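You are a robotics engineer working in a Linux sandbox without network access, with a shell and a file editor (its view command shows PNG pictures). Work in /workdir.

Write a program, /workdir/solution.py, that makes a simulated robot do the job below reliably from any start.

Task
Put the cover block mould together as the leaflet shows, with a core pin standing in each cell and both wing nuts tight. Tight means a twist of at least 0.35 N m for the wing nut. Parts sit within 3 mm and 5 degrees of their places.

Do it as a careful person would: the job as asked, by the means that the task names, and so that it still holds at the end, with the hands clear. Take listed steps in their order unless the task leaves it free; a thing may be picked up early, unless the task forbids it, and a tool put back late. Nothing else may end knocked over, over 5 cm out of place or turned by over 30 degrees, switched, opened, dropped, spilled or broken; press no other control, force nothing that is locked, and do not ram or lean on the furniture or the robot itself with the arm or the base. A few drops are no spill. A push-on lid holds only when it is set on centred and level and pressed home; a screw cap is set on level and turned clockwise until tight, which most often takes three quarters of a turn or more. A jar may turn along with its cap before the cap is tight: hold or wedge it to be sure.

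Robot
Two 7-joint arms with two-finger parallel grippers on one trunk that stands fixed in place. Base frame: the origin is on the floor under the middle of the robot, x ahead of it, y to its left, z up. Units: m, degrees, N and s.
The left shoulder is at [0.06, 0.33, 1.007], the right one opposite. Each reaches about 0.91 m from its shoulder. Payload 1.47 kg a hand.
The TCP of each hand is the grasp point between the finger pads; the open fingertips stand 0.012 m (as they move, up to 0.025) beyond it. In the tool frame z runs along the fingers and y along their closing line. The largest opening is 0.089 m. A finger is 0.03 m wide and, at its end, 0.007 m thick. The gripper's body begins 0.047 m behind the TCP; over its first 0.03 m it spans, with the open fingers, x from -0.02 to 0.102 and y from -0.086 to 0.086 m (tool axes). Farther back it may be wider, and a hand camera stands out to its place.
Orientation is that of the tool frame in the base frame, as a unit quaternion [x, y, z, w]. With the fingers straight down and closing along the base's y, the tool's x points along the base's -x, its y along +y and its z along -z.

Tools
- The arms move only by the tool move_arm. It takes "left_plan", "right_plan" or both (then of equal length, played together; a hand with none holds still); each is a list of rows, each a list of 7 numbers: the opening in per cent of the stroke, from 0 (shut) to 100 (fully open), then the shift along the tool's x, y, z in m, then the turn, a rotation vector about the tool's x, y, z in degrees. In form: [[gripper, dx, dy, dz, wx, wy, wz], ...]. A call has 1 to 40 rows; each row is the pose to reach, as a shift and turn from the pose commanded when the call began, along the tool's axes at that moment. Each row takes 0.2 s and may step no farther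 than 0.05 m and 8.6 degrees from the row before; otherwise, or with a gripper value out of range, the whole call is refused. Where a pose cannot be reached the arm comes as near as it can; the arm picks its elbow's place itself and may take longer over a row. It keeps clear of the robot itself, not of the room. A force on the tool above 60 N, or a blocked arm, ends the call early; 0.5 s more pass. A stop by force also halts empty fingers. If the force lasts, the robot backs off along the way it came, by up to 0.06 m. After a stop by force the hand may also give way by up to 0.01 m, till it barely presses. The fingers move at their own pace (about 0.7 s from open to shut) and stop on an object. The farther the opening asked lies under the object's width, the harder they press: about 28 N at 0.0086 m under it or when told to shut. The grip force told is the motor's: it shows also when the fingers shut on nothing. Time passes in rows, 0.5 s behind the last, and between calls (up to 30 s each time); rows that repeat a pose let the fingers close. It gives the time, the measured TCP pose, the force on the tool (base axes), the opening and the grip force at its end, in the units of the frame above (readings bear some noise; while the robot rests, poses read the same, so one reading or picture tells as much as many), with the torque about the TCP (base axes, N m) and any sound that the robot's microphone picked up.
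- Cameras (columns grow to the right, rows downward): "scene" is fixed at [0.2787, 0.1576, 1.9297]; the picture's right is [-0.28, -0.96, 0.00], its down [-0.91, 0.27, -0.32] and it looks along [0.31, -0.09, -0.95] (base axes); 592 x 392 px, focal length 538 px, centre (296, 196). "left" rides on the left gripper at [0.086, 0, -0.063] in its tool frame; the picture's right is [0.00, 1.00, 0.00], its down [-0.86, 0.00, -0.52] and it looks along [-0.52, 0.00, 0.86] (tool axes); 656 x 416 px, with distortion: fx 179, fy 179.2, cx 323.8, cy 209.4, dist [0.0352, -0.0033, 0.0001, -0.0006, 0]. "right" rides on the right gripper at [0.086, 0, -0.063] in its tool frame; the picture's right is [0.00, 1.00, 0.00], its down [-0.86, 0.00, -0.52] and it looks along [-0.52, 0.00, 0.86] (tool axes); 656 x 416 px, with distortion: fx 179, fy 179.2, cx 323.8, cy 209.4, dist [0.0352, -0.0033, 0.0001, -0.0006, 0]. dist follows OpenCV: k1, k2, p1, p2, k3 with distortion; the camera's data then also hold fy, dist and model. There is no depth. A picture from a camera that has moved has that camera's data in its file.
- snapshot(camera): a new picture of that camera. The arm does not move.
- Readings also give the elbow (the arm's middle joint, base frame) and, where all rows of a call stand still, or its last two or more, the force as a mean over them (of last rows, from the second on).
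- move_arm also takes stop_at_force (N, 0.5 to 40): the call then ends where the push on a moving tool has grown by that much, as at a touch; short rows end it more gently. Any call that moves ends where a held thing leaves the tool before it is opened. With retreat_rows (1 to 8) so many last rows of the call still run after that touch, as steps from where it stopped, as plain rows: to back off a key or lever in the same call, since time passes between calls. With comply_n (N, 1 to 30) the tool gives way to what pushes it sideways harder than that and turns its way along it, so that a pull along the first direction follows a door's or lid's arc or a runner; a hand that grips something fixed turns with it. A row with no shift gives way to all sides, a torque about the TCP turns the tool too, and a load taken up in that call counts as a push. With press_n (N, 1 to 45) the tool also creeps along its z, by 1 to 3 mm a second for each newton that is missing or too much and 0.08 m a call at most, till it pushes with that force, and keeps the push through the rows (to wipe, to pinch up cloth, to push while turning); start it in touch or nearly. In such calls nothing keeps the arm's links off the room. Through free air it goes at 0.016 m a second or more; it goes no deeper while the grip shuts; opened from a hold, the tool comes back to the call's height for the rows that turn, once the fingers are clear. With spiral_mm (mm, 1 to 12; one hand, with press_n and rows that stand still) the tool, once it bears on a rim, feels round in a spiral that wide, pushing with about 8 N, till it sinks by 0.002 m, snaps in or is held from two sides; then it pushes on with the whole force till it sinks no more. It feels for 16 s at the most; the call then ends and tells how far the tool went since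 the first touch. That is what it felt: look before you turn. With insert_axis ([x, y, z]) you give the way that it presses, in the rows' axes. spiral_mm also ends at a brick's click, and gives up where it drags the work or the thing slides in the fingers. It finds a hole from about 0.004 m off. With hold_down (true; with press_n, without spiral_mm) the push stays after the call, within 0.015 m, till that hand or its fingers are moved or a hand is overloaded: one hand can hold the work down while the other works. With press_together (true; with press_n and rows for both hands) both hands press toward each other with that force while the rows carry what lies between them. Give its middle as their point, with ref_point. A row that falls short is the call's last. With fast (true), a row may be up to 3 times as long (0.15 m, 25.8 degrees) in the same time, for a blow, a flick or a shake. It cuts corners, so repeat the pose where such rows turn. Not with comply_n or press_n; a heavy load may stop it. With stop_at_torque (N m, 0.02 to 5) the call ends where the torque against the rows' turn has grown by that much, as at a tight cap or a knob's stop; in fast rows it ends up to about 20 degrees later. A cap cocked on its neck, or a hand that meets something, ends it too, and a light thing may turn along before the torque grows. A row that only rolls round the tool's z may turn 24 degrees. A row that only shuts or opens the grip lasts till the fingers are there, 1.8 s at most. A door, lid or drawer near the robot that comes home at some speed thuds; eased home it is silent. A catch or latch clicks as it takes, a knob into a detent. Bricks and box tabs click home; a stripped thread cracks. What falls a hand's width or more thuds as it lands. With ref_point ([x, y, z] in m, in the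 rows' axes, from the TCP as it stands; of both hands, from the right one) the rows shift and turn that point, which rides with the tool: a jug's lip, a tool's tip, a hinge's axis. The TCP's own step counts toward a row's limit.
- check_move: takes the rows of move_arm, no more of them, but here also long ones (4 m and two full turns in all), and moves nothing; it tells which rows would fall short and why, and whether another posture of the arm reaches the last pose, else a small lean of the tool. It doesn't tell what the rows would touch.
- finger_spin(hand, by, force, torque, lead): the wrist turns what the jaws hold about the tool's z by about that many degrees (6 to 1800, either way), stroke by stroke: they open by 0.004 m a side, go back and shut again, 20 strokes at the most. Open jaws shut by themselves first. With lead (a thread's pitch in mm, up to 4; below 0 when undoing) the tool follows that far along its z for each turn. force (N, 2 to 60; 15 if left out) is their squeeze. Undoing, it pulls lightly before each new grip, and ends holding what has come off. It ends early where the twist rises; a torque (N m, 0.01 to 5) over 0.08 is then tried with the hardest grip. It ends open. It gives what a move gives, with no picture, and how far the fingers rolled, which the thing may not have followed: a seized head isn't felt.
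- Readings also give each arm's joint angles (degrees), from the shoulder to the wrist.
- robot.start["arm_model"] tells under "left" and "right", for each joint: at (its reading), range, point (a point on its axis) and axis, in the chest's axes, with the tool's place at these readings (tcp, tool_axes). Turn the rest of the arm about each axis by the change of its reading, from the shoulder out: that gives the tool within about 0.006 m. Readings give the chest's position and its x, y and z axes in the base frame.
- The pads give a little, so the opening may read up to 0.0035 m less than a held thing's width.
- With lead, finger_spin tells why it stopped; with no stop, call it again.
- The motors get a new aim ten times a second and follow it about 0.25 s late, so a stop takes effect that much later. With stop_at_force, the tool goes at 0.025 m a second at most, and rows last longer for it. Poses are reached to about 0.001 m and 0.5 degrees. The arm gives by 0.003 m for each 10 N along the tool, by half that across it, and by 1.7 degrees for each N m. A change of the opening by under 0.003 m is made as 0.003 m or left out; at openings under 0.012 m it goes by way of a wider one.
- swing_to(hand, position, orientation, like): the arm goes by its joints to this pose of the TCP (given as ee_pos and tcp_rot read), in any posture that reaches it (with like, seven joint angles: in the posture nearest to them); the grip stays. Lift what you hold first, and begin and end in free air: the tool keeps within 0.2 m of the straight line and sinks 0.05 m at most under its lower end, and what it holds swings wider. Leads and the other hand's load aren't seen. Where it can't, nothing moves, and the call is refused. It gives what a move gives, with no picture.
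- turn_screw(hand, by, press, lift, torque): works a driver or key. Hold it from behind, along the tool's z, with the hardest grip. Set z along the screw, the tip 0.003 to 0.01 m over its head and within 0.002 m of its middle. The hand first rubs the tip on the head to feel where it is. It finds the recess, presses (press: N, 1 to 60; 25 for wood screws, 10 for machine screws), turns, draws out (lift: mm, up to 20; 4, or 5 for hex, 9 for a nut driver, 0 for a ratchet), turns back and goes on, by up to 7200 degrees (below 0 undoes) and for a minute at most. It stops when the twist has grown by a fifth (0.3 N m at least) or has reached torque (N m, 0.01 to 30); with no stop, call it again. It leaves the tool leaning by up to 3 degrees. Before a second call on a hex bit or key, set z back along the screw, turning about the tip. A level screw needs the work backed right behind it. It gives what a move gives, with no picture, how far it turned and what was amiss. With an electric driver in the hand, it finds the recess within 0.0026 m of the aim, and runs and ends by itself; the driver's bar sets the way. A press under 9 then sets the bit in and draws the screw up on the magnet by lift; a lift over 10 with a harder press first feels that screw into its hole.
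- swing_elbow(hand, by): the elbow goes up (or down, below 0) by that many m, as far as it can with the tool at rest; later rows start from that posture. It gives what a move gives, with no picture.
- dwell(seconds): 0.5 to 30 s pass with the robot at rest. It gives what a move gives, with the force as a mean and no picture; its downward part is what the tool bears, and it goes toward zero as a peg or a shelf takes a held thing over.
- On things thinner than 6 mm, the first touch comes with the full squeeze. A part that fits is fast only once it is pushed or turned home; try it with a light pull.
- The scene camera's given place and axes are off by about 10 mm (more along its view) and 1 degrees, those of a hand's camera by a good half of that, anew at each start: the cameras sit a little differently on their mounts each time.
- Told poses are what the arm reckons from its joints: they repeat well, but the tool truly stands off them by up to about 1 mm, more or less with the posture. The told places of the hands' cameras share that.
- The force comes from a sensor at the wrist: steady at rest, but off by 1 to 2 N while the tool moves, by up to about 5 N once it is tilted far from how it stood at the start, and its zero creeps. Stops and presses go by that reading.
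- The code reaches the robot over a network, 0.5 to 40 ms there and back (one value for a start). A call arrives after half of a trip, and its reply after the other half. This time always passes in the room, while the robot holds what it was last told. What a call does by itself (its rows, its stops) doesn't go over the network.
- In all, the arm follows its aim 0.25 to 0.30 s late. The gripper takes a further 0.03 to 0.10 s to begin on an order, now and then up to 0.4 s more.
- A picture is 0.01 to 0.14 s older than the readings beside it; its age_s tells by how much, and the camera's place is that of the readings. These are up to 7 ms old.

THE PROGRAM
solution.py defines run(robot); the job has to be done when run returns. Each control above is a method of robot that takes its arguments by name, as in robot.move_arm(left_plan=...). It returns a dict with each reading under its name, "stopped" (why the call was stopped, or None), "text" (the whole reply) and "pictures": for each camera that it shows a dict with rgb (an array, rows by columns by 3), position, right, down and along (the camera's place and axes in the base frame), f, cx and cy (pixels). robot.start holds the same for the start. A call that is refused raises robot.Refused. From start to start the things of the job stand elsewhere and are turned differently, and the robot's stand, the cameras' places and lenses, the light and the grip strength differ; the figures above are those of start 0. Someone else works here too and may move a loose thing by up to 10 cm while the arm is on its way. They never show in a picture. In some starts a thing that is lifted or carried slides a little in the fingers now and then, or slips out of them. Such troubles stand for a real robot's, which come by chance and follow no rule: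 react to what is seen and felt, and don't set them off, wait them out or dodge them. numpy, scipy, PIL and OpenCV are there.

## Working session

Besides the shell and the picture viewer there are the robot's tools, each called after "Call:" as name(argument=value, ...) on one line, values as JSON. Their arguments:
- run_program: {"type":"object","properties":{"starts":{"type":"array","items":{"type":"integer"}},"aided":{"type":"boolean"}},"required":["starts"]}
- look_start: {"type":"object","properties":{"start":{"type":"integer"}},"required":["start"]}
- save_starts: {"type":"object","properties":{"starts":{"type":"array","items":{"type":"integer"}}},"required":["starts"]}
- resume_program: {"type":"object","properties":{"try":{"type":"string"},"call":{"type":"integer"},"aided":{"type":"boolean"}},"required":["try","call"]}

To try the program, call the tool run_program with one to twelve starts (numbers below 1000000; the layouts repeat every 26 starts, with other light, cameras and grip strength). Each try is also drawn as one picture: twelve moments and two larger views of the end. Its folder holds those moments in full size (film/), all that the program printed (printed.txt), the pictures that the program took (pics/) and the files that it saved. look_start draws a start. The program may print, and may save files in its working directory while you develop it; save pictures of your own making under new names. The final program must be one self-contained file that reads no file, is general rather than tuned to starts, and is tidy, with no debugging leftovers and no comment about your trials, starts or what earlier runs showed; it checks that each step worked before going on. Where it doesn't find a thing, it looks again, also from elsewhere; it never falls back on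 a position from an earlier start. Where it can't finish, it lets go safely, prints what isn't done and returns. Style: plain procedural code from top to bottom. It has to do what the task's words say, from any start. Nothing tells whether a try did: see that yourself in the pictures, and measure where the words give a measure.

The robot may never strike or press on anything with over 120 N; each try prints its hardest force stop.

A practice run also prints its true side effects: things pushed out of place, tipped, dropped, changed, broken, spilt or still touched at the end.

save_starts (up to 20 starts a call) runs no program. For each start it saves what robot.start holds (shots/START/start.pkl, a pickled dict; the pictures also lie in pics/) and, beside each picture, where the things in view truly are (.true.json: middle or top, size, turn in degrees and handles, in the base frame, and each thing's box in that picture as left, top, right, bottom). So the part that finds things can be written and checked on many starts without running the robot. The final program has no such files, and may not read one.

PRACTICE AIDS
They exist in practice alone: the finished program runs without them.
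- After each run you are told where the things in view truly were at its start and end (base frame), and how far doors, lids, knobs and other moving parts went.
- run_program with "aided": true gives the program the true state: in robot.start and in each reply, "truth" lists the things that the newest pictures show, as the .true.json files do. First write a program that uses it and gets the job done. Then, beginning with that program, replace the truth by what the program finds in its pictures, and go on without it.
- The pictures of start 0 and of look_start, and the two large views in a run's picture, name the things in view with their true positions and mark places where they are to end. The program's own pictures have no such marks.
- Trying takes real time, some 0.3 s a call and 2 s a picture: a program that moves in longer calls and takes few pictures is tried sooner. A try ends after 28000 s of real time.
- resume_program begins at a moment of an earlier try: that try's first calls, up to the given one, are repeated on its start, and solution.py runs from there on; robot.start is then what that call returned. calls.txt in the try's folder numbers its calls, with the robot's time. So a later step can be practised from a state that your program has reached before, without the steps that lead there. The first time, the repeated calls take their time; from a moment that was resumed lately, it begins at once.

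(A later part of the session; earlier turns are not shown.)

```bash
cd /workdir && cat src/p3_motion.py src/p5_plan.py
```

```text
# ---------------------------------------------------------------- moving

def call(control, hand, aim, arguments):
    """Moves a hand and keeps track of the part in it; returns why the move was stopped, or None."""
    world["reply"] = getattr(world["robot"], control)(**arguments)
    stopped, part = world["reply"]["stopped"], world["held"]
    world["aim"][hand] = tool_pose(hand) if stopped or "press_n" in arguments else aim
    if part:
        part["pose"] = tool_pose(part["hand"]) @ part["in hand"]
        gap = world["reply"][part["hand"] + "_finger_gap"]
        if gap < 0.002 or "left the tool" in (stopped or ""):
            world["held"] = None
            lose(part, "slipped out of the fingers")
        if not holds_width(part["hand"], part["width"]):
            part["width"] = gap
            raise RuntimeError(f"a {part['kind']} shifted in the fingers")
    return stopped


def forget(part):
    part["last seen"], part["pose"], part["place"] = part["pose"], None, None


def lose(part, why):
    forget(part)
    raise RuntimeError(f"a {part['kind']} {why}")


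def holds_width(hand, width):
    return abs(world["reply"][hand + "_finger_gap"] - width) < 0.003


def tool_pose(hand, reply=None):
    reply = reply or world["reply"]
    turn = Rotation.from_quat(reply[hand + "_tcp_rot"]).as_rotvec(degrees=True)
    return frame(reply[hand + "_ee_pos"] + world["offset"][hand], turn)


def tool_frame(position, heading, lean=(0, 0, 0)):
    """Fingers down with the camera toward the heading, then turned by the lean."""
    return frame(position, lean) @ frame(turn=(0, 0, heading)) @ frame(turn=(180, 0, 0))


def lean_of(pose):
    return np.degrees(np.arccos(np.clip(-pose[2, 2], -1, 1)))


def heading_and_lean(pose):
    lean = unit(np.cross(-UP, pose[:3, 2])) * angle_between(-UP, pose[:3, 2])
    return bearing((frame(turn=-lean) @ pose)[:3, 0]), lean


def heading_of(hand):
    return heading_and_lean(world["aim"][hand])[0]


def stretch_and_roll(hand, pose):
    """The distance from shoulder to wrist, and about how far the last joint is turned."""
    out = (pose[:3, 3] - SHOULDER[hand]) @ pose[:3, :3]
    return np.hypot(np.hypot(*out[:2]) - WRIST_ASIDE, out[2] - WRIST_BEHIND), bearing(out)


def within_reach(hand, pose):
    stretch, roll = stretch_and_roll(hand, pose)
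    return STRETCH_RANGE[0] < stretch < STRETCH_RANGE[1] and abs(roll) < ROLL_LIMIT


def poses_between(hand, start, end, step=0.04):
    """A straight way that turns the hand round the side on which its last joint has room."""
    (heading, lean), (end_heading, end_lean) = heading_and_lean(start), heading_and_lean(end)
    turn = stretch_and_roll(hand, end)[1] - stretch_and_roll(hand, start)[1]
    turn += wrap(end_heading - heading - turn)
    if abs(turn) > 345:
        turn = wrap(turn)
    shift = end[:3, 3] - start[:3, 3]
    count = int(max(np.linalg.norm(shift) / step, (abs(turn) + np.linalg.norm(end_lean - lean)) / 8)) + 1
    return [tool_frame(start[:3, 3] + share * shift, heading + share * turn, lean + share * (end_lean - lean))
            for share in np.arange(1, count + 1) / count]


def follow(hand, poses, **options):
    opening = float(np.clip(100 * world["opening"][hand] / STROKE, 0, 100))
    for first in range(0, len(poses), 30):
        batch = poses[first:first + 30]
        steps = [inverse(world["aim"][hand]) @ pose for pose in batch]
        rows = [[opening, *step[:3, 3].tolist(), *turn_of(step).tolist()] for step in steps]
        stopped = call("move_arm", hand, batch[-1], {hand + "_plan": rows, **options})
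        if stopped:
            return stopped
    return None


def move_straight(hand, pose, step=0.015, **options):
    return follow(hand, poses_between(hand, world["aim"][hand], pose, step) + 2 * [pose], **options)


def viewpoint(hand, target, roll, height, outward=0, sideways=0):
    """A pose that has the target in clear sight; the hand leans outward as far as its reach demands."""
    out = unit((target - SHOULDER[hand]) * [1, 1, 0])
    for extra in range(0, 200, 5):
        lean = min(outward + extra, 30)
        pose = tool_frame((0, 0, 0), bearing(out) + roll, lean * np.cross(out, UP) + sideways * out)
        camera, sight = apply(pose, [CAMERA_AT, CLEAR_SIGHT])
        distance = (height + max(camera[2], 0)) / -sight[2]
        pose = moved(pose, target - distance * sight - camera - 0.003 * (outward + extra - lean) * out)
        if stretch_and_roll(hand, pose)[0] < STRETCH_RANGE[1] - 0.02:
            break
    return pose


def upright_posture(hand, pose):
    """About the joint angles that reach the pose with the elbow straight up."""
    roll = stretch_and_roll(hand, pose)[1]
    for _ in range(3):
        wrist = apply(pose @ frame(turn=roll * UP), (-WRIST_ASIDE, 0, -WRIST_BEHIND)) - SHOULDER[hand]
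        stretch = np.linalg.norm(wrist)
        at_shoulder, at_elbow = (np.degrees(np.arccos(np.clip((a * a + b * b - c * c) / (2 * a * b), -1, 1)))
                                 for a, b, c in ((UPPER_ARM, stretch, FOREARM), (UPPER_ARM, FOREARM, stretch)))
        lift, bend = angle_between(UP, wrist) - at_shoulder - ELBOW_OFFSET, ELBOW_STRAIGHT + 180 - at_elbow
        forearm = frame(turn=(0, 0, bearing(wrist))) @ frame(turn=(0, lift + bend, 0))
        roll = bearing(forearm[:3, 2] @ pose[:3, :3])
    fingers, mirror = pose[:3, 2] @ forearm[:3, :3], MIRROR[hand]
    return [float(angle) for angle in (-mirror * bearing(wrist), lift, 0, bend, -mirror * bearing(fingers),
                                       angle_between(UP, fingers), mirror * roll)]


def swing(hand, pose):
    position = (pose[:3, 3] - world["offset"][hand]).tolist()
    orientation = Rotation.from_matrix(pose[:3, :3]).as_quat().tolist()
    return call("swing_to", hand, pose, {"hand": hand, "position": position, "orientation": orientation,
                                         "like": upright_posture(hand, pose)})


def set_opening(hand, gap):
    world["opening"][hand] = min(gap, STROKE)
    follow(hand, [world["aim"][hand]])


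def other_hand(hand):
    return HANDS[1 - HANDS.index(hand)]


def nearest_hand(point):
    return min(HANDS, key=lambda hand: np.linalg.norm(point - SHOULDER[hand]))


def toward_wall(point):
    """How far a point lies along the bench toward the wall at its right end."""
    return (point - world["bench"][:3, 3]) @ world["bench"][:3, 0]


def elbow_excess(hand, pose):
    """By how much the elbow comes too near the wall; as near as the shoulder is always safe."""
    turn, lift = upright_posture(hand, pose)[:2]
    upper_arm = frame(SHOULDER[hand], -MIRROR[hand] * turn * UP) @ frame(turn=(0, lift + ELBOW_OFFSET, 0))
    allowed = max(toward_wall(SHOULDER[hand]) + 0.02, BENCH[0] - 0.13)
    return max(toward_wall(apply(upper_arm, UPPER_ARM * UP)) - allowed, 0)


def parked(hand, roll=0):
    place = SHOULDER[hand] * [0, 1.09, 0] + [0.30, 0, 1.07]
    place += np.clip(toward_wall(place) - (BENCH[0] - 0.11), 0, 0.08) * np.array([1.6, 0.8, 0])
    return tool_frame(place, bearing(place - SHOULDER[hand]) + roll)


def obstacles(things, idle_hand):
    return things + [{"kind": "walls", "pose": world["bench"]}, {"kind": "hand", "pose": idle_hand}]


def room_on_way(hand, poses, enough):
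    """The least distance of the hand, and of the part in it, from everything else."""
    part = world["held"]
    things = obstacles(things_but(part) + [bench_top()], tool_pose(other_hand(hand)))
    shape = hand_shape(round(1000 * world["reply"][hand + "_finger_gap"]))
    for pose in poses:
        enough = clearance(shape, pose, things, enough)
        if part:
            enough = clearance(world["shapes"][part["kind"]], pose @ part["in hand"], things, enough)
    return enough


def drawn_back(hand, pose, height, pull):
    """The pose lifted to at least a height and drawn toward the shoulder, farther if the reach demands."""
    inward = unit((SHOULDER[hand] - pose[:3, 3]) * [1, 1, 0])
    spare = (SHOULDER[hand] - pose[:3, 3]) @ inward - 0.3
    pose = moved(pose, max(height - pose[2, 3], 0) * UP + min(max(spare, 0), pull) * inward)
    while stretch_and_roll(hand, pose)[0] > STRETCH_RANGE[1]:
        pose = moved(pose, 0.002 * inward)
    return pose


def clear_way(hand, end):
    """The legs of the lowest way to a pose that keeps clear of everything known; near its ends it may be tighter."""
    start = world["aim"][hand]
    ends = [(pose[:3, 3], room_on_way(hand, [pose], 0.025)) for pose in (start, end)]
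    elbow_at_ends = max(elbow_excess(hand, start), elbow_excess(hand, end))
    least_stretch = min(STRETCH_RANGE[0], *(stretch_and_roll(hand, pose)[0] - 0.01 for pose in (start, end)))

    def is_clear(pose, wanted, elbow_allowed):
        needed = min(wanted, *(room + 0.1 * np.linalg.norm(pose[:3, 3] - point) for point, room in ends))
        return (elbow_excess(hand, pose) < elbow_allowed and stretch_and_roll(hand, pose)[0] > least_stretch
                and room_on_way(hand, [pose], wanted) >= needed - 0.003)

    low, high = sorted((start[2, 3], end[2, 3]))
    heights = [low] + [min(high + lift, world["bench"][2, 3] + 0.42) for lift in (0, 0.03, 0.06, 0.1, 0.16, 0.26)]
    pulls = (0, 0.05, 0.12, 0.22, -0.08, -0.18)
    for wanted, elbow_slack in ((0.025, 0.002), (0.02, 0.02), (0.012, 0.04)):
        for pull, height in sorted(product(pulls, heights), key=lambda detour: np.abs(detour).sum()):
            corners = [start, drawn_back(hand, start, height, pull), drawn_back(hand, end, height, pull), end]
            legs = [poses_between(hand, a, b, 0.015) for a, b in zip(corners, corners[1:]) if not np.allclose(a, b)]
            if all(is_clear(pose, wanted, elbow_at_ends + elbow_slack) for leg in legs for pose in leg):
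                return legs
    raise RuntimeError(f"the {hand} hand has no clear way")


def travel(hand, end):
    """Goes to a pose along a clear way: by the joints, or by rows where the arm finds no way for these."""
    for leg in clear_way(hand, drawn_back(hand, end, 0, 0)):
        tilting = angle_between(leg[0][:3, 2], leg[-1][:3, 2])
        for stage in np.array_split(leg, int(max(len(leg) / 13, tilting / 25)) + 1):
            try:
                stopped = swing(hand, stage[-1])
            except world["robot"].Refused:
                stopped = follow(hand, stage, stop_at_force=20)
            if stopped:
                raise RuntimeError(f"the {hand} hand was stopped on its way")


def park(hand):
    """Draws a hand back to its shoulder, out of the other's way."""
    if np.linalg.norm((tool_pose(hand) - parked(hand))[:3, 3]) > 0.02:
        rolls = (np.clip(stretch_and_roll(hand, tool_pose(hand))[1], -100, 100), 0, 90, -90)
        travel(hand, max((parked(hand, roll) for roll in rolls), key=lambda pose: room_on_way(hand, [pose], 0.03)))


def lower(hand, pose, force):
    """Goes slowly to a pose, or until a touch; returns how far above the pose the hand ended."""
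    move_straight(hand, pose, 0.004, stop_at_force=force)
    return tool_pose(hand)[2, 3] - pose[2, 3]


def rise(hand, height):
    move_straight(hand, drawn_back(hand, raised(world["aim"][hand], height), 0, 0))


def slid_out(pose):
    """The pose that takes leaning fingers out level, from under anything that overhangs them."""
    level = unit(np.cross(pose[:3, 1], UP))
    forward = pose[:3, 2] @ level
    return moved(pose, -0.045 * np.sign(forward) * level) if abs(forward) > 0.6 else pose


def withdraw(hand):
    move_straight(hand, drawn_back(hand, backed(world["aim"][hand], HOVER), 0, 0))

# ---------------------------------------------------------------- choosing hand and grip

def lowest_point(grasp, gap):
    """How high the hand's lowest corner is over the bench."""
    return apply(grasp, hand_shape(round(1000 * gap))["corners"])[:, 2].min() - world["bench"][2, 3]


def off_the_bench(grasp, width, point, beyond):
    """The grasp with the pads slid up until they clear the bench, or None if they then miss the point held."""
    too_low = max(min((point[2] - world["bench"][2, 3]) / 4, 0.003) - lowest_point(grasp, width), 0)
    aside = np.clip(2 * too_low * grasp[2, 0], -0.011, 0.011)
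    back = max(too_low - aside * grasp[2, 0], 0) / -grasp[2, 2]
    return grasp @ frame((aside, 0, -back)) if back < beyond + 0.001 else None


def grips(part):
    """Yields the ways to take a part, each with the tool's pose on the bench and in the part's frame.

    A grip may be askew: the closing pads then turn the part square to them, about the point held.
    """
    for number, (across, width, point, beyond) in enumerate(HOLDS[part["kind"]]):
        if abs((part["pose"] @ frame(turn=across))[2, 1]) > 0.72:
            continue
        self_squaring = part["kind"] in ("side", "block", "nut") and width != WING_SPAN
        skews = [(0, 0, 0)] + self_squaring * [(0, 0, -20), (0, 0, 20), (-10, 0, 0), (10, 0, 0)]
        for flip, pitch, skew in product((0, 180), np.arange(-180, 180, 7.5), skews):
            square = tool_frame(mm(point), flip, across)
            pitched = frame(turn=(0, pitch, 0)) @ frame((0, 0, mm(beyond) - fingertip(mm(width))))
            ideal = part["pose"] @ square @ frame(turn=skew) @ pitched
            if lean_of(ideal) > LEAN_LIMIT:
                continue
            squared = ideal @ inverse(square @ pitched)
            grasp = off_the_bench(ideal, mm(width), apply(part["pose"], mm(point)), mm(beyond))
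            for slack in () if grasp is None else (0.010, 0.005):
                yield {"grasp": grasp, "squared": squared, "on part": inverse(squared) @ grasp, "width": mm(width),
                       "gap": min(mm(width) + 2 * slack + 0.0007 * np.abs(skew).max(), STROKE),
                       "least width": mm(width) - 0.003, "straight": number == 0 and pitch == 0,
                       "cost": 50 * any(skew) + 1500 * np.linalg.norm(grasp - ideal)
                       + 25 * (number > 0 and part["kind"] != "pin")}


def pinch(points, depth):
    """Where pads that reach to a depth meet points of the tool frame, and how apt these are to squeeze out."""
    x, y, z = points.T
    held, near = ((np.abs(x) < 0.013 + margin) & (z < depth - 0.002 + margin) for margin in (0, 0.003))
    if held.sum() < 20:
        return 0.0, 0.0, np.inf
    low, high = y[held].min(), y[held].max()
    first, second = (points[held & (np.abs(y - end) < 0.0015)].mean(axis=0)[::2] for end in (low, high))
    taper = (np.ptp(y[near]) - (high - low)) / 0.006
    return low, high, taper + np.linalg.norm(first - second) / (high - low + 0.015)


def makeshift_grips(part, others):
    """Yields grips on whatever stands out of a part, good enough to lift it out of a tight spot."""
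    shape = world["shapes"][part["kind"]]
    probes = shape["middle"] + np.random.default_rng(0).uniform(-1, 1, (100000, 3)) * shape["half"]
    skin = apply(part["pose"], probes[np.abs(distance_to(shape, probes) + 0.0003) < 0.0003][:4000])
    leans = [np.zeros(3), *ring(0, 0, 0, 15, 8), *ring(0, 0, 0, 32, 8)]
    for lean, heading, aside in product(leans, range(0, 180, 15), (0, -0.008, 0.008, -0.016, 0.016)):
        level = bearing(world["bench"][:3, 0]) + heading
        pose = tool_frame(apply(part["pose"], shape["core"]), level, lean) @ frame((aside, 0, 0))
        points = apply(inverse(pose), skin)
        top = points[np.abs(points[:, 0]) < 0.015, 2].min(initial=0)
        for bite in (0.008, 0.012, 0.016, 0.022, 0.03):
            low, high, risk = pinch(points, top + bite)
            width = high - low
            if risk > 1.2 or release_gap(width) > STROKE:
                continue
            grasp = pose @ frame((0, (low + high) / 2, top + bite - fingertip(width)))
            if clearance(hand_shape(round(500 * width)), grasp, others, 0.001) < 0.001:
                break
            for grasp in (grasp, grasp @ frame(turn=180 * UP)):
                yield {"grasp": grasp, "on part": inverse(part["pose"]) @ grasp, "width": width, "least width": 0.0025,
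                       "gap": width + 0.008, "cost": 150 * risk + 1000 * abs(aside) + 0.5 / bite}


def strain(hand, pose, height):
    """What it costs to lean, roll and stretch for a pose; infinite if the way down to it is out of reach."""
    above = raised(pose, height)
    if lean_of(pose) > LEAN_LIMIT or not (within_reach(hand, pose) and within_reach(hand, above)):
        return np.inf
    stretch, roll = stretch_and_roll(hand, above)
    return lean_of(pose) + abs(roll) / 30 + 20 * stretch + 800 * max(stretch - 0.63, 0)


def awkwardness(hand, pose, gap, others):
    """What it costs to bring the hand to a pose with a cramped wrist or close by other things."""
    swivel, bend, roll = upright_posture(hand, pose)[4:]
    if abs(swivel) > 110 or abs(roll) > 168 or lowest_point(pose, gap) < 0 or elbow_excess(hand, pose):
        return np.inf
    room, things = 0.009, obstacles(others, parked(other_hand(hand)))
    for on_the_way in (pose, backed(pose, 0.02), backed(pose, 0.04), backed(pose, 0.06), raised(pose, 0.03)):
        room = clearance(hand_shape(round(1000 * gap)), on_the_way, things, room)
        if room < 0.002:
            return np.inf
    return 8000 * (0.009 - room) + 4 * max(20 - bend, 0)


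def plan_move(part, ways, targets, height, others):
    """The cheapest of the ways to carry the part to one of the target poses, or None."""
    options = [(way["cost"] + strain(way["hand"], target @ way["on part"], height), way, target)
               for way in ways if way.get("taking") != np.inf for target in targets]
    best, least = None, np.inf
    for cost, way, target in sorted(options, key=lambda option: option[0]):
        if cost >= least:
            break
        if "taking" not in way:
            way["taking"] = awkwardness(way["hand"], way["grasp"], way["gap"], others + [part])
            if clearance(hand_shape(round(1000 * way["width"])), way["grasp"], others, 0) < -0.0015:
                way["taking"] = np.inf
        cost += way["taking"]
        if cost < least:
            cost += awkwardness(way["hand"], target @ way["on part"], release_gap(way["width"]), others)
        if cost < least:
            best, least = dict(way, target=target, cost=cost), cost
    return best


def release_gap(width):
    return width + 0.010


def with_hands(part, options):
    """The grips that a hand can reach, each with that hand; those that keep failing cost more, then drop out."""
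    ways = []
    for grip, hand in product(options, HANDS):
        failures = sum(is_alike(grip["grasp"], failed) for failed in part["failed grasps"])
        cost = grip["cost"] + strain(hand, grip["grasp"], HOVER) + 80 * (failures == 2)
        if failures <= 2 and cost < np.inf:
            ways.append(dict(grip, hand=hand, cost=cost))
    return ways


def ways_to_take(part, others):
    shape = world["shapes"][part["kind"]]
    room = clearance(shape, part["pose"], others, 0.003) - 0.001
    return with_hands(part, [grip for grip in grips(part) if clearance(shape, grip["squared"], others, 0.003) > room])


def plan_fitting(part, place, others):
    """A move straight to the part's place in the mould. A nut has to be held by its wing tips, from above."""
    kind = part["kind"]
    ways = [way for way in ways_to_take(part, others) if kind != "nut" or way["straight"]]
    targets = [place_pose(place) @ frame(turn=turn * UP) for turn in range(0, 360, SYMMETRY[kind])]
    return plan_move(part, ways, targets, mm(ENTRY[kind]) + 0.015, others)


def free_spots(near, others, spacing):
    """Spots on the bench that have room round them, by their distance from the near points and from a shoulder."""
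    spots = apply(world["bench"], grid(BENCH - 0.15, spacing)).reshape(-1, 3)
    for thing in others:
        spots = spots[distance_to(world["shapes"][thing["kind"]], apply(inverse(thing["pose"]), spots)) > 0.055]
    stretch = np.array([np.linalg.norm((spots - SHOULDER[hand])[:, :2], axis=1) for hand in HANDS]).min(axis=0)
    detour = sum(np.linalg.norm(spots - point, axis=1) for point in near)
    return spots[np.argsort(detour + 3 * np.maximum(np.abs(stretch - 0.52) - 0.06, 0))]


def can_slide_out(move, others):
    end = slid_out(move["target"] @ move["on part"])
    return awkwardness(move["hand"], end, release_gap(move["width"]), others) < np.inf


def moves_to_spot(part, ways, turn, spot, others):
    """The moves that set the part down on a spot in this turn, one for each heading that works, cheapest first."""
    kind = part["kind"]
    rests = [resting(kind, turn)] + (kind != "side" and turn != UPRIGHT) * [resting(kind, turn) @ frame(turn=180 * UP)]
    moves = []
    for rest in rests:
        suited = [way for way in ways if lean_of(rest @ way["on part"]) < LEAN_LIMIT
                  and lowest_point(frame(spot) @ rest @ way["on part"], way["width"]) > 0]
        for heading in range(0, 360, 30):
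            target = frame(spot, heading * UP) @ rest
            if clearance(world["shapes"][kind], target, others, 0.05) > 0.04:
                move = plan_move(part, suited, [target], HOVER, others)
                if move and can_slide_out(move, others):
                    moves.append(dict(move, ground=frame(spot, heading * UP)))
    return sorted(moves, key=lambda move: move["cost"])


def stages_of(kind):
    """The turns in which a part can be set down, each with the one that it ends in; the most useful come first."""
    return [(UPRIGHT, UPRIGHT)] + SETTLES.get(kind, []) + [(turn, turn) for turn in FALLEN[kind]]


def plan_stopover(part, place, others, stages, spots):
    """A move to a spot on the bench from which the part can be fitted, or brought to an earlier one of the stages."""
    ways = ways_to_take(part, others)
    for number, (turn, settled) in enumerate(stages):
        tries = ((spot, move) for spot in spots[:80:1 if turn == UPRIGHT else 5]
                 for move in moves_to_spot(part, ways, turn, spot, others)[:2 if settled == UPRIGHT else 12])
        for spot, move in islice(tries, 36):
            then = dict(part, pose=move["ground"] @ resting(part["kind"], settled))
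            fitting = plan_fitting(then, place, others)
            if fitting and fitting["cost"] < (90 if settled == UPRIGHT else np.inf):
                return dict(move, stays=turn == settled)
            if settled != UPRIGHT and plan_stopover(then, place, others, stages[:number], [spot]):
                return dict(move, stays=turn == settled)
    return None


def plan_next(part, place):
    """The next move of a part: straight to its place, unless that is awkward and a stopover is possible."""
    others, goal = things_but(part), place_pose(place)[:3, 3]
    fitting = plan_fitting(part, place, others)
    if fitting and (fitting["cost"] < 130 or part["kind"] == "pin"):
        return fitting
    spots = free_spots([part["pose"][:3, 3], goal], others, 0.04)
    spots = spots[np.linalg.norm((spots - SHOULDER[nearest_hand(goal)])[:, :2], axis=1) < 0.66]
    return plan_stopover(part, place, others, stages_of(part["kind"]), spots) or fitting


def plan_rescue(part):
    """A move that lifts the part out by a makeshift grip and lets it settle on a free spot, or None."""
    others, rest = things_but(part), resting(part["kind"], turn_of(part["pose"]))
    ways = with_hands(part, makeshift_grips(part, others))
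    for spot in free_spots([part["pose"][:3, 3]], others, 0.06)[:25]:
        targets = [target for target in (frame(spot, heading * UP) @ rest for heading in (0, -60, 60))
                   if clearance(world["shapes"][part["kind"]], target, others, 0.07) > 0.06]
        move = plan_move(part, ways, targets, HOVER, others)
        if move:
            return move
    return None


def openness(part, shift, others):
    """How much room a part has on a way along the bench, and how handy it lies at the end."""
    points = apply(part["pose"], world["shapes"][part["kind"]]["points"]) + shift * [[[0.3]], [[0.65]], [[1]]]
    room = np.min([distance_to(world["shapes"][thing["kind"]], apply(inverse(thing["pose"]), points))
                   for thing in others], axis=0)
    end = middle_of(part) + shift
    stretch = np.linalg.norm((end - SHOULDER[nearest_hand(end)])[:2])
    return np.minimum(room, 0.06).mean() + 2 * min(room.min(), 0) - 0.3 * max(abs(stretch - 0.55) - 0.1, 0)


def plan_drag(part):
    """The hand, where it sets its shut fingertips on the part, and the shift that draws the part into the open."""
    others, shape = things_but(part), world["shapes"][part["kind"]]
    core, corners = apply(part["pose"], shape["core"]), apply(part["pose"], shape["corners"])
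    touches = []
    for hand, off_centre, outward, sideways in product(HANDS, (0, 0.7), range(0, 61, 10), (0, -20, 20)):
        point = core + off_centre * (min(corners, key=lambda corner: np.linalg.norm(corner - SHOULDER[hand])) - core)
        out = unit((point - SHOULDER[hand]) * [1, 1, 0])
        for roll in range(-150, 151, 30):
            pose = tool_frame((0, 0, 0), bearing(out) + roll, outward * np.cross(out, UP) + sideways * out)
            tips = apply(pose, box(-0.015, 0.015, -0.007, 0.007, fingertip(0), fingertip(0)))
            pose = moved(pose, point - tips[tips[:, 2] < tips[:, 2].min() + 0.001].mean(axis=0))
            if strain(hand, pose, HOVER) < np.inf:
                while clearance(hand_shape(0), pose, [part], 0.001) < 0:
                    pose = raised(pose, 0.003)
                cost = 100 * off_centre + strain(hand, pose, 0.03) + awkwardness(hand, pose, 0, others)
                touches.append((cost, hand, pose))
    for shift in sorted(ring(0, 0, 0, 0.06), key=lambda shift: -openness(part, shift, others))[:8]:
        for cost, hand, pose in sorted(touches, key=lambda touch: touch[0]):
            way = [moved(pose, share * shift) for share in (0.25, 0.5, 0.75, 1)]
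            if cost < np.inf and all(strain(hand, on, 0.03) + awkwardness(hand, on, 0, others) < np.inf for on in way):
                return hand, pose, shift
    return lose(part, "lies out of the fingers' reach")
```

```bash
cd /workdir && cat src/p1_shapes.py src/p4_survey.py
```

```text
"""Puts the cover block mould together: sides, dividers, end blocks, wing nuts, core pins.

Things are found by colour and outline in the hand cameras, which are first calibrated on the
mould's base plate. Each step is checked by sight or touch; a part that has been moved or has
slipped out is looked for and taken up again. Poses are 4 x 4 matrices in the base frame, in
metres and degrees.
"""
from functools import cache
from itertools import islice, product

import cv2
import numpy as np
from scipy.ndimage import gaussian_filter
from scipy.optimize import linear_sum_assignment
from scipy.spatial import ConvexHull
from scipy.spatial.transform import Rotation

HANDS = ("left", "right")
MIRROR = {"left": 1, "right": -1}
UP = np.array([0.0, 0.0, 1.0])

# The robot.
SHOULDER = {"left": np.array([0.06, 0.33, 1.007]), "right": np.array([0.06, -0.33, 1.007])}
UPPER_ARM, FOREARM = 0.2977, 0.3512
ELBOW_OFFSET, ELBOW_STRAIGHT = 10.2, 22.9
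WRIST_BEHIND, WRIST_ASIDE = 0.247, 0.076
STRETCH_RANGE = (0.25, 0.644)
ROLL_LIMIT, LEAN_LIMIT = 160.0, 62.0
STROKE = 0.0887
CAMERA_AT = np.array([0.086, 0.0, -0.063])
CLEAR_SIGHT = np.array([-0.34, 0.0, 0.94])

# The mould's proportions in millimetres; its true size is measured.
PLATE_THICKNESS = 16.0
CELL_PITCH = 56.0
STUD_X, STUD_HEIGHT = 103.0, 62.0
THREAD_PITCH = 1.5
RACK_FLOOR, RACK_SLOT_X = 6.0, 25.0
BLOCK_HEIGHT = 49.6
PIN_DEPTH = 12.0

# The leaflet's steps in order: each part's places on the plate as (x, y, z, heading).
PLACES = {
    "side": [(0, 36, 0, 180), (0, -36, 0, 0)],
    "divider": [(-CELL_PITCH / 2, 0, 0, 0), (CELL_PITCH / 2, 0, 0, 0)],
    "block": [(-STUD_X, 0, 0, 0), (STUD_X, 0, 0, 0)],
    "nut": [(-STUD_X, 0, BLOCK_HEIGHT, 0), (STUD_X, 0, BLOCK_HEIGHT, 0)],
    "pin": [(-CELL_PITCH, 0, -PIN_DEPTH, 0), (0, 0, -PIN_DEPTH, 0), (CELL_PITCH, 0, -PIN_DEPTH, 0)],
}
# How far above its place a part first meets the mould, and a turn after which it fits just as well.
ENTRY = {"side": 12.0, "divider": 40.0, "block": STUD_HEIGHT, "nut": STUD_HEIGHT - BLOCK_HEIGHT, "pin": PIN_DEPTH}
SYMMETRY = {"side": 360, "divider": 180, "block": 180, "nut": 30, "pin": 30}

# Where a part can be held: the turn that puts the closing line (y) across it, the width between
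# the pads, the point held, and how far the fingertips reach beyond that point.
ACROSS_X, ACROSS_Y, ACROSS_Z = (0, 0, 90), (0, 0, 0), (90, 0, 0)
WING_SPAN, HUB_WIDTH, PIN_HEAD = 50.6, 22.0, (0, 0, 66)
HOLDS = {
    "side": [(ACROSS_Y, 22, (0, 0, 26), 12), (ACROSS_Z, 40, (0, 0, 20), 8)],
    "divider": [(ACROSS_X, 6, (0, 0, 50), 9), (ACROSS_Y, 26, (0, 0, 52), 7), (ACROSS_Y, 56.8, (0, 0, 28), 7)],
    "block": [(ACROSS_X, 44, (0, y, 35), 12) for y in (0, -18, 18)]
             + [(across, width, (x, 0, z), 9) for x in (-12, 12)
                for across, width, z in ((ACROSS_Y, 49, 15), (ACROSS_Z, BLOCK_HEIGHT, BLOCK_HEIGHT / 2))],
    "nut": [(ACROSS_X, WING_SPAN, (0, 0, 17), 13), (ACROSS_Y, 4.2, (-19, 0, 20), 5), (ACROSS_Y, 4.2, (19, 0, 20), 5)],
    "pin": [((0, 0, heading), 18, PIN_HEAD, 9) for heading in range(0, 180, 30)],
}
# The turns in which a part lies still when it has fallen over, those nearest to being stood up first.
FALLEN = {"side": [(90, 0, 0), (-90, 0, 0)], "divider": [(0, 90, 0), (90, 0, 0)], "pin": [(0, 85, 0)],
          "block": [(59, 0, 0), (0, 90, 0), (180, 0, 0)], "nut": [(90, 0, 0), (123, 0, 0)]}
# Tilts at which a part can be let go, each with the turn in which it then comes to rest.
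UPRIGHT = (0, 0, 0)
SETTLES = {"block": [((0, 25, 0), UPRIGHT), ((22, 0, 0), UPRIGHT), ((78, 0, 0), (59, 0, 0))],
           "nut": [((30, 0, 0), UPRIGHT)], "side": [((0, 90, 0), (0, 90, 0)), ((0, -90, 0), (0, -90, 0))]}

COLOURS = {"slab": "green", "side": "grey", "divider": "dark", "divider pair": "dark", "block": "blue",
           "nut": "brass", "pin": "red", "cube": "grey", "leaflet": "grey", "leaflet foot": "white"}
# The share of their outline by which things with faint edges are believed.
LEAST_OUTLINE = {"pin": 0.3, "nut": 0.4, "cube": 0.36}

HOVER = 0.06
OVER_MOULD = 0.095
SNUG_TWIST, TIGHT_TWIST = 0.2, 0.55
TWIST_ROLL, HALF_TURN = 135.0, 179.0
SPARE_TRIES = 12

# Half the length and width of the bench top round the plate. Walls stand behind it and to its right.
BENCH = np.array([0.60, 0.42])

# What is known so far:
#   robot, reply          the robot and what it last told
#   aim, opening, held    each hand's commanded pose and opening, and the part being carried
#   mount, offset         corrections to where the cameras sit and to where the arms believe they are
#   scale, green, shapes  the mould's size, its plate's colour, and the models of all kinds of things
#   bench, plate, things  the bench top's pose, the base plate, and everything on the bench
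world = {}


# ---------------------------------------------------------------- poses

def frame(position=(0, 0, 0), turn=(0, 0, 0)):
    pose = np.eye(4)
    pose[:3, :3] = cv2.Rodrigues(np.radians(np.asarray(turn, float)))[0]
    pose[:3, 3] = position
    return pose


def apply(pose, points):
    return np.asarray(points) @ pose[:3, :3].T + pose[:3, 3]


def inverse(pose):
    return np.linalg.inv(pose)


def turn_of(pose):
    return Rotation.from_matrix(pose[:3, :3]).as_rotvec(degrees=True)


def moved(pose, shift=(0, 0, 0), turn=(0, 0, 0)):
    """The pose turned about its own origin and shifted, both along the base's axes."""
    result = frame(turn=turn) @ pose
    result[:3, 3] = pose[:3, 3] + shift
    return result


def raised(pose, height):
    return moved(pose, height * UP)


def backed(pose, distance):
    """A pose of the tool, drawn back along its fingers."""
    return pose @ frame((0, 0, -distance))


def enlarged(growth):
    return np.diag([1 + growth, 1 + growth, 1 + growth, 1])


def bearing(vector):
    return np.degrees(np.arctan2(vector[1], vector[0]))


def angle_between(a, b):
    return np.degrees(np.arctan2(np.linalg.norm(np.cross(a, b)), np.dot(a, b)))


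def is_alike(pose, other):
    return np.linalg.norm((pose - other)[:3, 3]) < 0.012 and np.linalg.norm(pose - other) < 0.3


def wrap(angle):
    return (angle + 180.0) % 360.0 - 180.0


def unit(vectors):
    return vectors / np.maximum(np.linalg.norm(vectors, axis=-1, keepdims=True), 1e-12)


def mm(length):
    """A length of the mould's proportions at its measured size, in metres."""
    return np.asarray(length, float) * 0.001 * world["scale"]


# ---------------------------------------------------------------- shapes

def box(x0, x1, y0, y1, z0, z1):
    return np.array([[x, y, z] for x in (x0, x1) for y in (y0, y1) for z in (z0, z1)], float)


def ring(x, y, z, radius, corners=16):
    angle = np.arange(corners) * 2 * np.pi / corners
    return np.column_stack([x + radius * np.cos(angle), y + radius * np.sin(angle), np.full(corners, z)])


def lathe(x, y, profile):
    return np.vstack([ring(x, y, z, radius) for radius, z in profile])


def mirrored(half_thickness, outline):
    """A solid that is symmetric in x and y, from one half of its outline in (y, z)."""
    return np.array([[x, side * y, z] for x in (-half_thickness, half_thickness)
                     for side in (-1, 1) for y, z in outline], float)


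def hull_planes(corners):
    planes = ConvexHull(corners).equations
    return planes[np.unique(planes.round(5), axis=0, return_index=True)[1]]


def make_shape(solids, marks=(), spacing=0.003):
    """A shape of convex solids, with points along their edges and along outlines on top faces.

    Each row of "edges" holds a point, the edge's direction and the normals of its two faces.
    """
    planes = [hull_planes(solid) for solid in solids]
    lines = [(a, b, UP, UP) for mark in marks for a, b in zip(mark, np.roll(mark, 1, axis=0))]
    for solid in solids:
        hull = ConvexHull(solid)
        normals = hull.equations[:, :3]
        for face, neighbours in enumerate(hull.neighbors):
            for opposite, other in enumerate(neighbours):
                if other > face and normals[face] @ normals[other] < 0.9999:
                    a, b = solid[np.delete(hull.simplices[face], opposite)]
                    lines.append((a, b, normals[face], normals[other]))
    edges = []
    for a, b, first, second in lines:
        count = max(1, round(np.linalg.norm(b - a) / spacing))
        edges += [(a + (b - a) * (k + 0.5) / count, unit(b - a), first, second) for k in range(count)]
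    edges = np.array(edges)
    buried = np.zeros(len(edges), bool)
    for face, other in ((2, 3), (3, 2)):
        beside = edges[:, 0] + 0.0003 * edges[:, face] - 0.0001 * edges[:, other]
        for plane in planes:
            buried |= (beside @ plane[:, :3].T + plane[:, 3]).max(axis=1) < 0
    corners = np.vstack(solids)
    return {"solids": solids, "planes": planes, "edges": edges[~buried], "corners": corners,
            "points": np.vstack([corners, edges[:, 0]]), "half": np.ptp(corners, axis=0) / 2,
            "inner": np.vstack([(solid + solid.mean(axis=0)) / 2 for solid in solids]),
            "middle": (corners.min(axis=0) + corners.max(axis=0)) / 2,
            "core": max(solids, key=lambda solid: ConvexHull(solid).volume).mean(axis=0),
            "radius": np.linalg.norm(np.ptp(corners, axis=0)) / 2}


def build_shapes():
    """Each thing stands upright on the origin of its frame; the plate's origin is in its top."""
    wing = [(9, 2.7), (13.2, 2.7), (21.3, 10), (25, 15), (25, 19.4), (22.5, 24.5), (16.3, 24.5), (9, 11.9)]
    tab = mirrored(3, [(13, 40), (13, 57), (10, 60)])
    slab = box(-150, 150, -70, 70, -PLATE_THICKNESS, 0)
    designs = {
        "slab": ([slab], [], 8),
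        "plate": ([slab] + [lathe(x, 0, [(5, 0), (5, STUD_HEIGHT)]) for x in (-STUD_X, STUD_X)]
                  + [lathe(x, y, [(4, 0), (4, 11)]) for x in (-CELL_PITCH, CELL_PITCH) for y in (-38, 38)],
                  [[(-55, -67, 0), (55, -67, 0), (55, -53, 0), (-55, -53, 0)]], 6),
        "side": ([box(-125, 125, -11, 7, 0, 40)]
                 + [box(a, b, 7, 11, 0, 40) for a, b in ((-125, -32), (-24, 24), (32, 125))],
                 [ring(x, -2, 40, 5.5) for x in (-CELL_PITCH, CELL_PITCH)], 4),
        "divider": ([mirrored(3, [(25.5, 0), (28.4, 3), (28.4, 40)]), tab], [], 2),
        "block": ([mirrored(22, [(20.5, 0), (24.5, 4), (24.5, 39.5)]), box(-22, 22, -46, 46, 39.5, 49.6)],
                  [ring(0, 0, 49.6, 6.2)], 3),
        "nut": ([lathe(0, 0, [(11.8, 0), (9.7, 12)])]
                + [[(side * x, y, z) for x, z in wing for y in (-2.1, 2.1)] for side in (-1, 1)],
                [ring(0, 0, 12, 5.3)], 2),
        "pin": ([lathe(0, 0, [(2.8, 0), (4, 2), (4, 56)]), lathe(0, 0, [(9, 56), (9, 74.5), (7.5, 76)])], [], 3),
        "divider pair": ([solid + [x, 0, RACK_FLOOR] for x in (-RACK_SLOT_X, RACK_SLOT_X)
                          for solid in (mirrored(3, [(28.4, 14), (28.4, 40)]), tab)], [], 2),
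        "divider rack": ([box(a, b, -35, 35, 0, 20) for a, b in ((-46, -29), (-21, 21), (29, 46))], [], 10),
        "pin rack": ([box(-72, 72, -18, 18, 0, 28)], [], 10),
        "cube": ([box(-25, 25, -25, 25, 0, 40)], [], 10),
        "leaflet foot": ([box(-210, 210, -12, 12, 0, 4)], [], 50),
        "leaflet sheet": ([[(x, y, z) for x in (-210, 210) for y, z in ((-96, 0), (45, 265), (-94, 0))]], [], 10),
        "leaflet": ([[(x, y, z) for x in (-210, 210) for y, z in ((-96, 0), (45, 265), (96, 0))]], [], 10),
    }
    world["shapes"] = {kind: make_shape([mm(s) for s in solids], [mm(m) for m in marks], 0.001 * spacing)
                       for kind, (solids, marks, spacing) in designs.items()}
    right, back = BENCH + 0.04
    world["shapes"]["walls"] = make_shape([box(right, 1, -1, 1, 0, 1), box(-1, 1, back, 1, 0, 1)], spacing=1)
    world["shapes"]["bench"] = make_shape([box(-1, 1, -1, 1, -1, 0)], spacing=2)


def distance_to(shape, points):
    """How far points lie outside a shape; negative within it."""
    return np.min([(points @ planes[:, :3].T + planes[:, 3]).max(axis=-1) for planes in shape["planes"]], axis=0)


def fingertip(gap):
    """How far the fingertips stand beyond the TCP; they swing on links as they close."""
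    return np.sqrt(0.055 ** 2 - (gap / 2 - 0.0089) ** 2) - 0.030


def gripper_solids(gap):
    """Fingers, knuckles, links and palm in the tool frame."""
    pad, tip = gap / 2, fingertip(gap)
    finger = [box(-0.015, 0.015, pad, pad + 0.007, tip - 0.018, tip),
              box(-0.016, 0.016, pad, pad + 0.012, tip - 0.042, tip - 0.018),
              np.vstack([box(-0.016, 0.016, pad, pad + 0.020, tip - 0.045, tip - 0.038),
                         box(-0.008, 0.008, pad, pad + 0.036, tip - 0.070, tip - 0.052),
                         box(-0.008, 0.008, 0.012, 0.060 + 0.6 * pad, -0.085, -0.070),
                         box(-0.018, 0.018, 0.011, 0.030, -0.085, -0.070)])]
    return finger + [solid * [1, -1, 1] for solid in finger] + [box(-0.022, 0.022, -0.045, 0.045, -0.085, -0.047)]


@cache
def hand_shape(gap_mm):
    """The gripper with its body, the wrist and the camera on its stalk."""
    body = lathe(0, 0, [(0.034, -0.07), (0.045, -0.12), (0.055, -0.30)])
    camera = box(0.068, 0.104, -0.018, 0.018, -0.082, -0.045)
    stalk = np.vstack([camera, box(0.03, 0.05, -0.01, 0.01, -0.17, -0.14)])
    return make_shape(gripper_solids(0.001 * gap_mm) + [body, stalk], spacing=0.008)

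# ---------------------------------------------------------------- finding the things

def look_at(hand, target, roll, height, outward=0, sideways=0):
    """A list with a view of the target, from higher up if need be; empty if the hand cannot get there.

    Roll and sideways lean are given for the left hand and mirrored for the right one.
    """
    park(other_hand(hand))
    if world["opening"][hand] < STROKE:
        set_opening(hand, STROKE)
    for extra in (0, 0.05, 0.1, 0.15):
        pose = viewpoint(hand, target, MIRROR[hand] * roll, height + extra, outward, MIRROR[hand] * sideways)
        if within_reach(hand, pose) and not elbow_excess(hand, pose) and room_on_way(hand, [pose], 0.03) >= 0.03:
            try:
                travel(hand, pose)
            except (RuntimeError, world["robot"].Refused):
                continue
            return [look(hand)]
    return []


def look_over_bench(hand, turn=0):
    """Views of the half of the bench on the hand's side."""
    spots = ((0.14, 0.10, 120), (0.10, -0.18, 100), (0.38, -0.15, 80), (0.28, 0, 140), (0.38, 0.12, 100))
    return [view for x, y, roll in spots
            for view in look_at(hand, apply(world["plate"]["pose"], (-MIRROR[hand] * x, y, 0)), roll - turn, 0.22)]


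def look_closely(pose, rolls=(130, 20, -100)):
    """Views of a spot on the bench from several sides."""
    target = np.append(pose[:2, 3], world["plate"]["pose"][2, 3])
    return [view for roll in rolls for view in look_at(nearest_hand(target), target, roll, 0.16)]


def find_plate(views):
    """Places the plate roughly, from views that are not calibrated yet."""
    forget_calibration()
    levels = [frame((0, 0, z)) for z in (-0.005, 0.015, 0.035)]
    for score, pose in islice(search("slab", views, world["bench"], BENCH + 0.15, levels, [], cell=0.008), 1):
        if score > 0.25:
            set_plate(pose if pose[1, 0] < 0 else moved(pose, turn=180 * UP))
    return world["plate"]["pose"] is not None


def survey():
    """Calibrates the hand cameras on the plate, and returns their views of the whole bench."""
    start = world["robot"].start
    first_views = [make_view(picture, name, start) for name, picture in start["pictures"].items()]
    angles = ((-135, 0.20, 0, 0), (-90, 0.14, 25, 0), (-35, 0.14, 5, -20),
              (20, 0.15, 20, 0), (80, 0.12, 0, 0), (135, 0.16, 10, 15))
    find_plate(first_views)
    for retry in range(3):
        for hand in HANDS:
            park(hand)
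        first_views.append(look("scene"))
        if not find_plate(first_views):
            for hand in HANDS:
                first_views += look_at(hand, SHOULDER[hand] * [0, 0.4, 0] + [0.6, 0, 0.75], 130 - 60 * retry, 0.3)
            continue
        plate_views, bench_views = [], []
        for hand in HANDS:
            plate_views += [view for angle in angles for view in look_at(hand, world["plate"]["pose"][:3, 3], *angle)]
            bench_views += look_over_bench(hand)
        calibrate("slab", [plate_outline(view) for view in plate_views], (40, 30, 20, 12, 8, 5, 3))
        calibrate("plate", plate_views, (5, 4, 3, 3, 3, 2, 2, 2, 1.5))
        support = calibrate("plate", plate_views + bench_views, (2, 2, 1.5))
        log("calibrated", support, world["scale"], world["plate"]["pose"])  # dev
        if support > 0.7 - 0.08 * retry:
            world["green"] = np.median([plate_green(view) for view in plate_views])
            return plate_views + bench_views
        first_views += plate_views
    raise LookupError("the base plate was not found")


def parts_of(kind):
    return [thing for thing in world["things"] if thing["kind"] == kind]


def level_on_bench(position, heading):
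    return frame([*position[:2], world["bench"][2, 3]], heading * UP)


def resting(kind, turn):
    """The pose of a part that is turned like this and touches the ground under the origin."""
    shape, pose = world["shapes"][kind], frame(turn=turn)
    return moved(pose, -np.append(apply(pose, shape["middle"])[:2], apply(pose, shape["corners"])[:, 2].min()))


def rests_of(kind):
    """The ways in which a part may rest on the bench: as it was laid out, then fallen over."""
    racked = [frame(mm((0, 0, RACK_FLOOR)))] if kind in ("divider", "pin") else []
    standing = [] if kind == "pin" else [np.eye(4)]
    return racked + standing + [resting(kind, turn) for turn in FALLEN[kind]]


def place_pose(place):
    return world["plate"]["pose"] @ frame(mm(place[:3]), place[3] * UP)


def open_places(kind):
    return [place for place in PLACES[kind] if place not in [part["place"] for part in parts_of(kind)]]


def leanings(pose):
    """A pin's pose in its hole, upright and then tipped in every direction."""
    return [pose] + [moved(pose, turn=turn) for tilt in (8, 4) for turn in ring(0, 0, 0, tilt, tilt + 2)]


def seen_at(part, place, views):
    """The part's pose if the views show it in or over a place of the mould, else None."""
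    kind, home = part["kind"], place_pose(place)
    if kind == "pin":
        return recognise(part, leanings(home), views, (0.001, 0.001, 0.002), (2, 2, 0))
    guesses = [moved(home, mm(height) * UP, heading * UP) for height in range(0, round(ENTRY[kind]) + 1, 6)
               for heading in (range(0, 180, 20) if kind == "nut" else [0])]
    seen = recognise(part, guesses, views, (0.002, 0.002, 0.003), (2, 2, 4))
    return grooved_way_round(seen, views, things_but(part)) if kind == "side" and seen is not None else seen


def sits_at(kind, pose, place):
    """Whether a pose is within the leaflet's tolerance of a place, at its middle and at its top."""
    off, points = inverse(place_pose(place)) @ pose, world["shapes"][kind]["middle"] * [[1], [2]]
    if np.linalg.norm(off[:3, 3]) < 0.03: log("   sits", ((apply(off, points) - points)[0] * 1000).round(1), turn_of(off).round(1))  # dev
    return np.linalg.norm(apply(off, points) - points, axis=1).max() < 0.003 and np.linalg.norm(turn_of(off)) < 4.5


def laid_out(kind, views, rest=np.eye(4)):
    return detect(kind, views, world["bench"], 0.92 * BENCH, [rest], things_but())


def take_stock(kind, views):
    """Gives the parts of a kind the poses in which the views show them laid out."""
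    for part, found in zip(parts_of(kind), laid_out(kind, views, rests_of(kind)[0])):
        part["pose"] = found["pose"]
        log("   found", kind, part["pose"])  # dev


def find_dividers(views):
    for pair in laid_out("divider pair", views)[:1]:
        world["things"].append({"kind": "divider rack", "pose": pair["pose"]})
        for divider, x in zip(parts_of("divider"), (-RACK_SLOT_X, RACK_SLOT_X)):
            divider["pose"] = pair["pose"] @ frame(mm((x, 0, RACK_FLOOR)))
            log("   found", "divider", divider["pose"])  # dev


def add_pin_rack():
    feet = np.array([pin["pose"][:3, 3] for pin in parts_of("pin") if pin["pose"] is not None])
    if len(feet) == len(PLACES["pin"]):
        row = np.linalg.svd(feet - feet.mean(axis=0))[2][0]
        world["things"].append({"kind": "pin rack", "pose": level_on_bench(feet.mean(axis=0), bearing(row))})


def find_things(views):
    world["things"] += detect_leaflet(views)
    world["things"] += [{"kind": kind, "pose": None, "last seen": None, "place": None, "bound for": None,
                         "failed grasps": []} for kind, places in PLACES.items() for _ in places]
    for kind in ("block", "side", "nut", "pin"):
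        take_stock(kind, views)
    add_pin_rack()
    find_dividers(views)
    world["things"] += laid_out("cube", views)[:3]


def may_have_moved(thing, views):
    """Whether it is a loose part that the views do not show where it was; one that falls can knock others away."""
    loose = thing["kind"] in PLACES and thing["place"] is None
    return loose and conviction(thing["kind"], thing["pose"], views, things_but(thing)) < 0.35


def same_way_up(pose, before):
    """A fallen side's pose with its ends where they were before; one that stood on end has its top farther off."""
    if before is None or pose[2, 2] > 0.5:
        return pose
    lengthwise = before[:3, 0] + before[2, 0] * unit((pose - before)[:3, 3] * [1, 1, 0])
    return pose if pose[:3, 0] @ lengthwise > 0 else flipped(pose, 1)


def locate(part, views, centre):
    """The pose of a lost part round a point: in a place of the mould, on the bench, or tumbled; or None."""
    kind, others = part["kind"], [thing for thing in things_but() if not may_have_moved(thing, views)]
    for leaflet in parts_of("leaflet"):
        if kind in ("side", "block") and np.linalg.norm(leaflet["pose"][:3, 3] - centre) < 0.35:
            follow_leaflet(leaflet, views)
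    on_bench = [thing["pose"]
                for thing in detect(kind, views, level_on_bench(centre, 0), (0.24, 0.24), rests_of(kind), others)]
    fitted = [seen_at(part, place, views) for place in open_places(kind)]
    tumbled = detect_tumbled(kind, on_bench + search_tumbled(kind, views, centre, others), views, others)
    best, most = None, 0.0
    for poses, doubt in ((fitted, 0), (on_bench, 0), (tumbled, 0.06)):
        for pose in poses:
            merit = 0 if pose is None else conviction(kind, pose, views, others)
            if merit > max(most + doubt, 0.56) and over_bench(pose) and len(best_views(views, pose[:3, 3])) > 1:
                best, most = pose, merit - doubt
                log("   found", kind, "fitted" if poses is fitted else "bench" if poses is on_bench else "tumbled", merit, pose)  # dev
    if kind == "side" and best is not None:
        best = same_way_up(grooved_way_round(best, views, others), part["last seen"])
    return best


def hints_at(part):
    """Yields where to look for a lost part: where it was last seen, at what is most like it, and on the mould."""
    if part["last seen"] is not None:
        yield part["last seen"]
    for turn in (0, 200, 100):
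        views = [view for hand in HANDS for view in look_over_bench(hand, turn)]
        arguments = part["kind"], views, world["bench"], 0.97 * BENCH, rests_of(part["kind"]), things_but()
        yield from [thing["pose"] for thing in detect(*arguments)[:2]]
        yield from [place_pose(place) for place in PLACES["block"]]
        yield from [pose for _, pose in islice(search(*arguments), 3)]


def find_again(part):
    for number, hint in enumerate(hints_at(part)):
        views = look_closely(hint, np.array([145, 60, -25, -110]) - 17 * (number % 3))
        part["pose"] = locate(part, views, hint[:3, 3]) if views else None
        if part["pose"] is not None:
            for thing in things_but(part):
                if clearance(world["shapes"][part["kind"]], part["pose"], [thing]) < 0 and may_have_moved(thing, views):
                    forget(thing)
            return
    raise LookupError(f"a {part['kind']} is nowhere on the bench")
```

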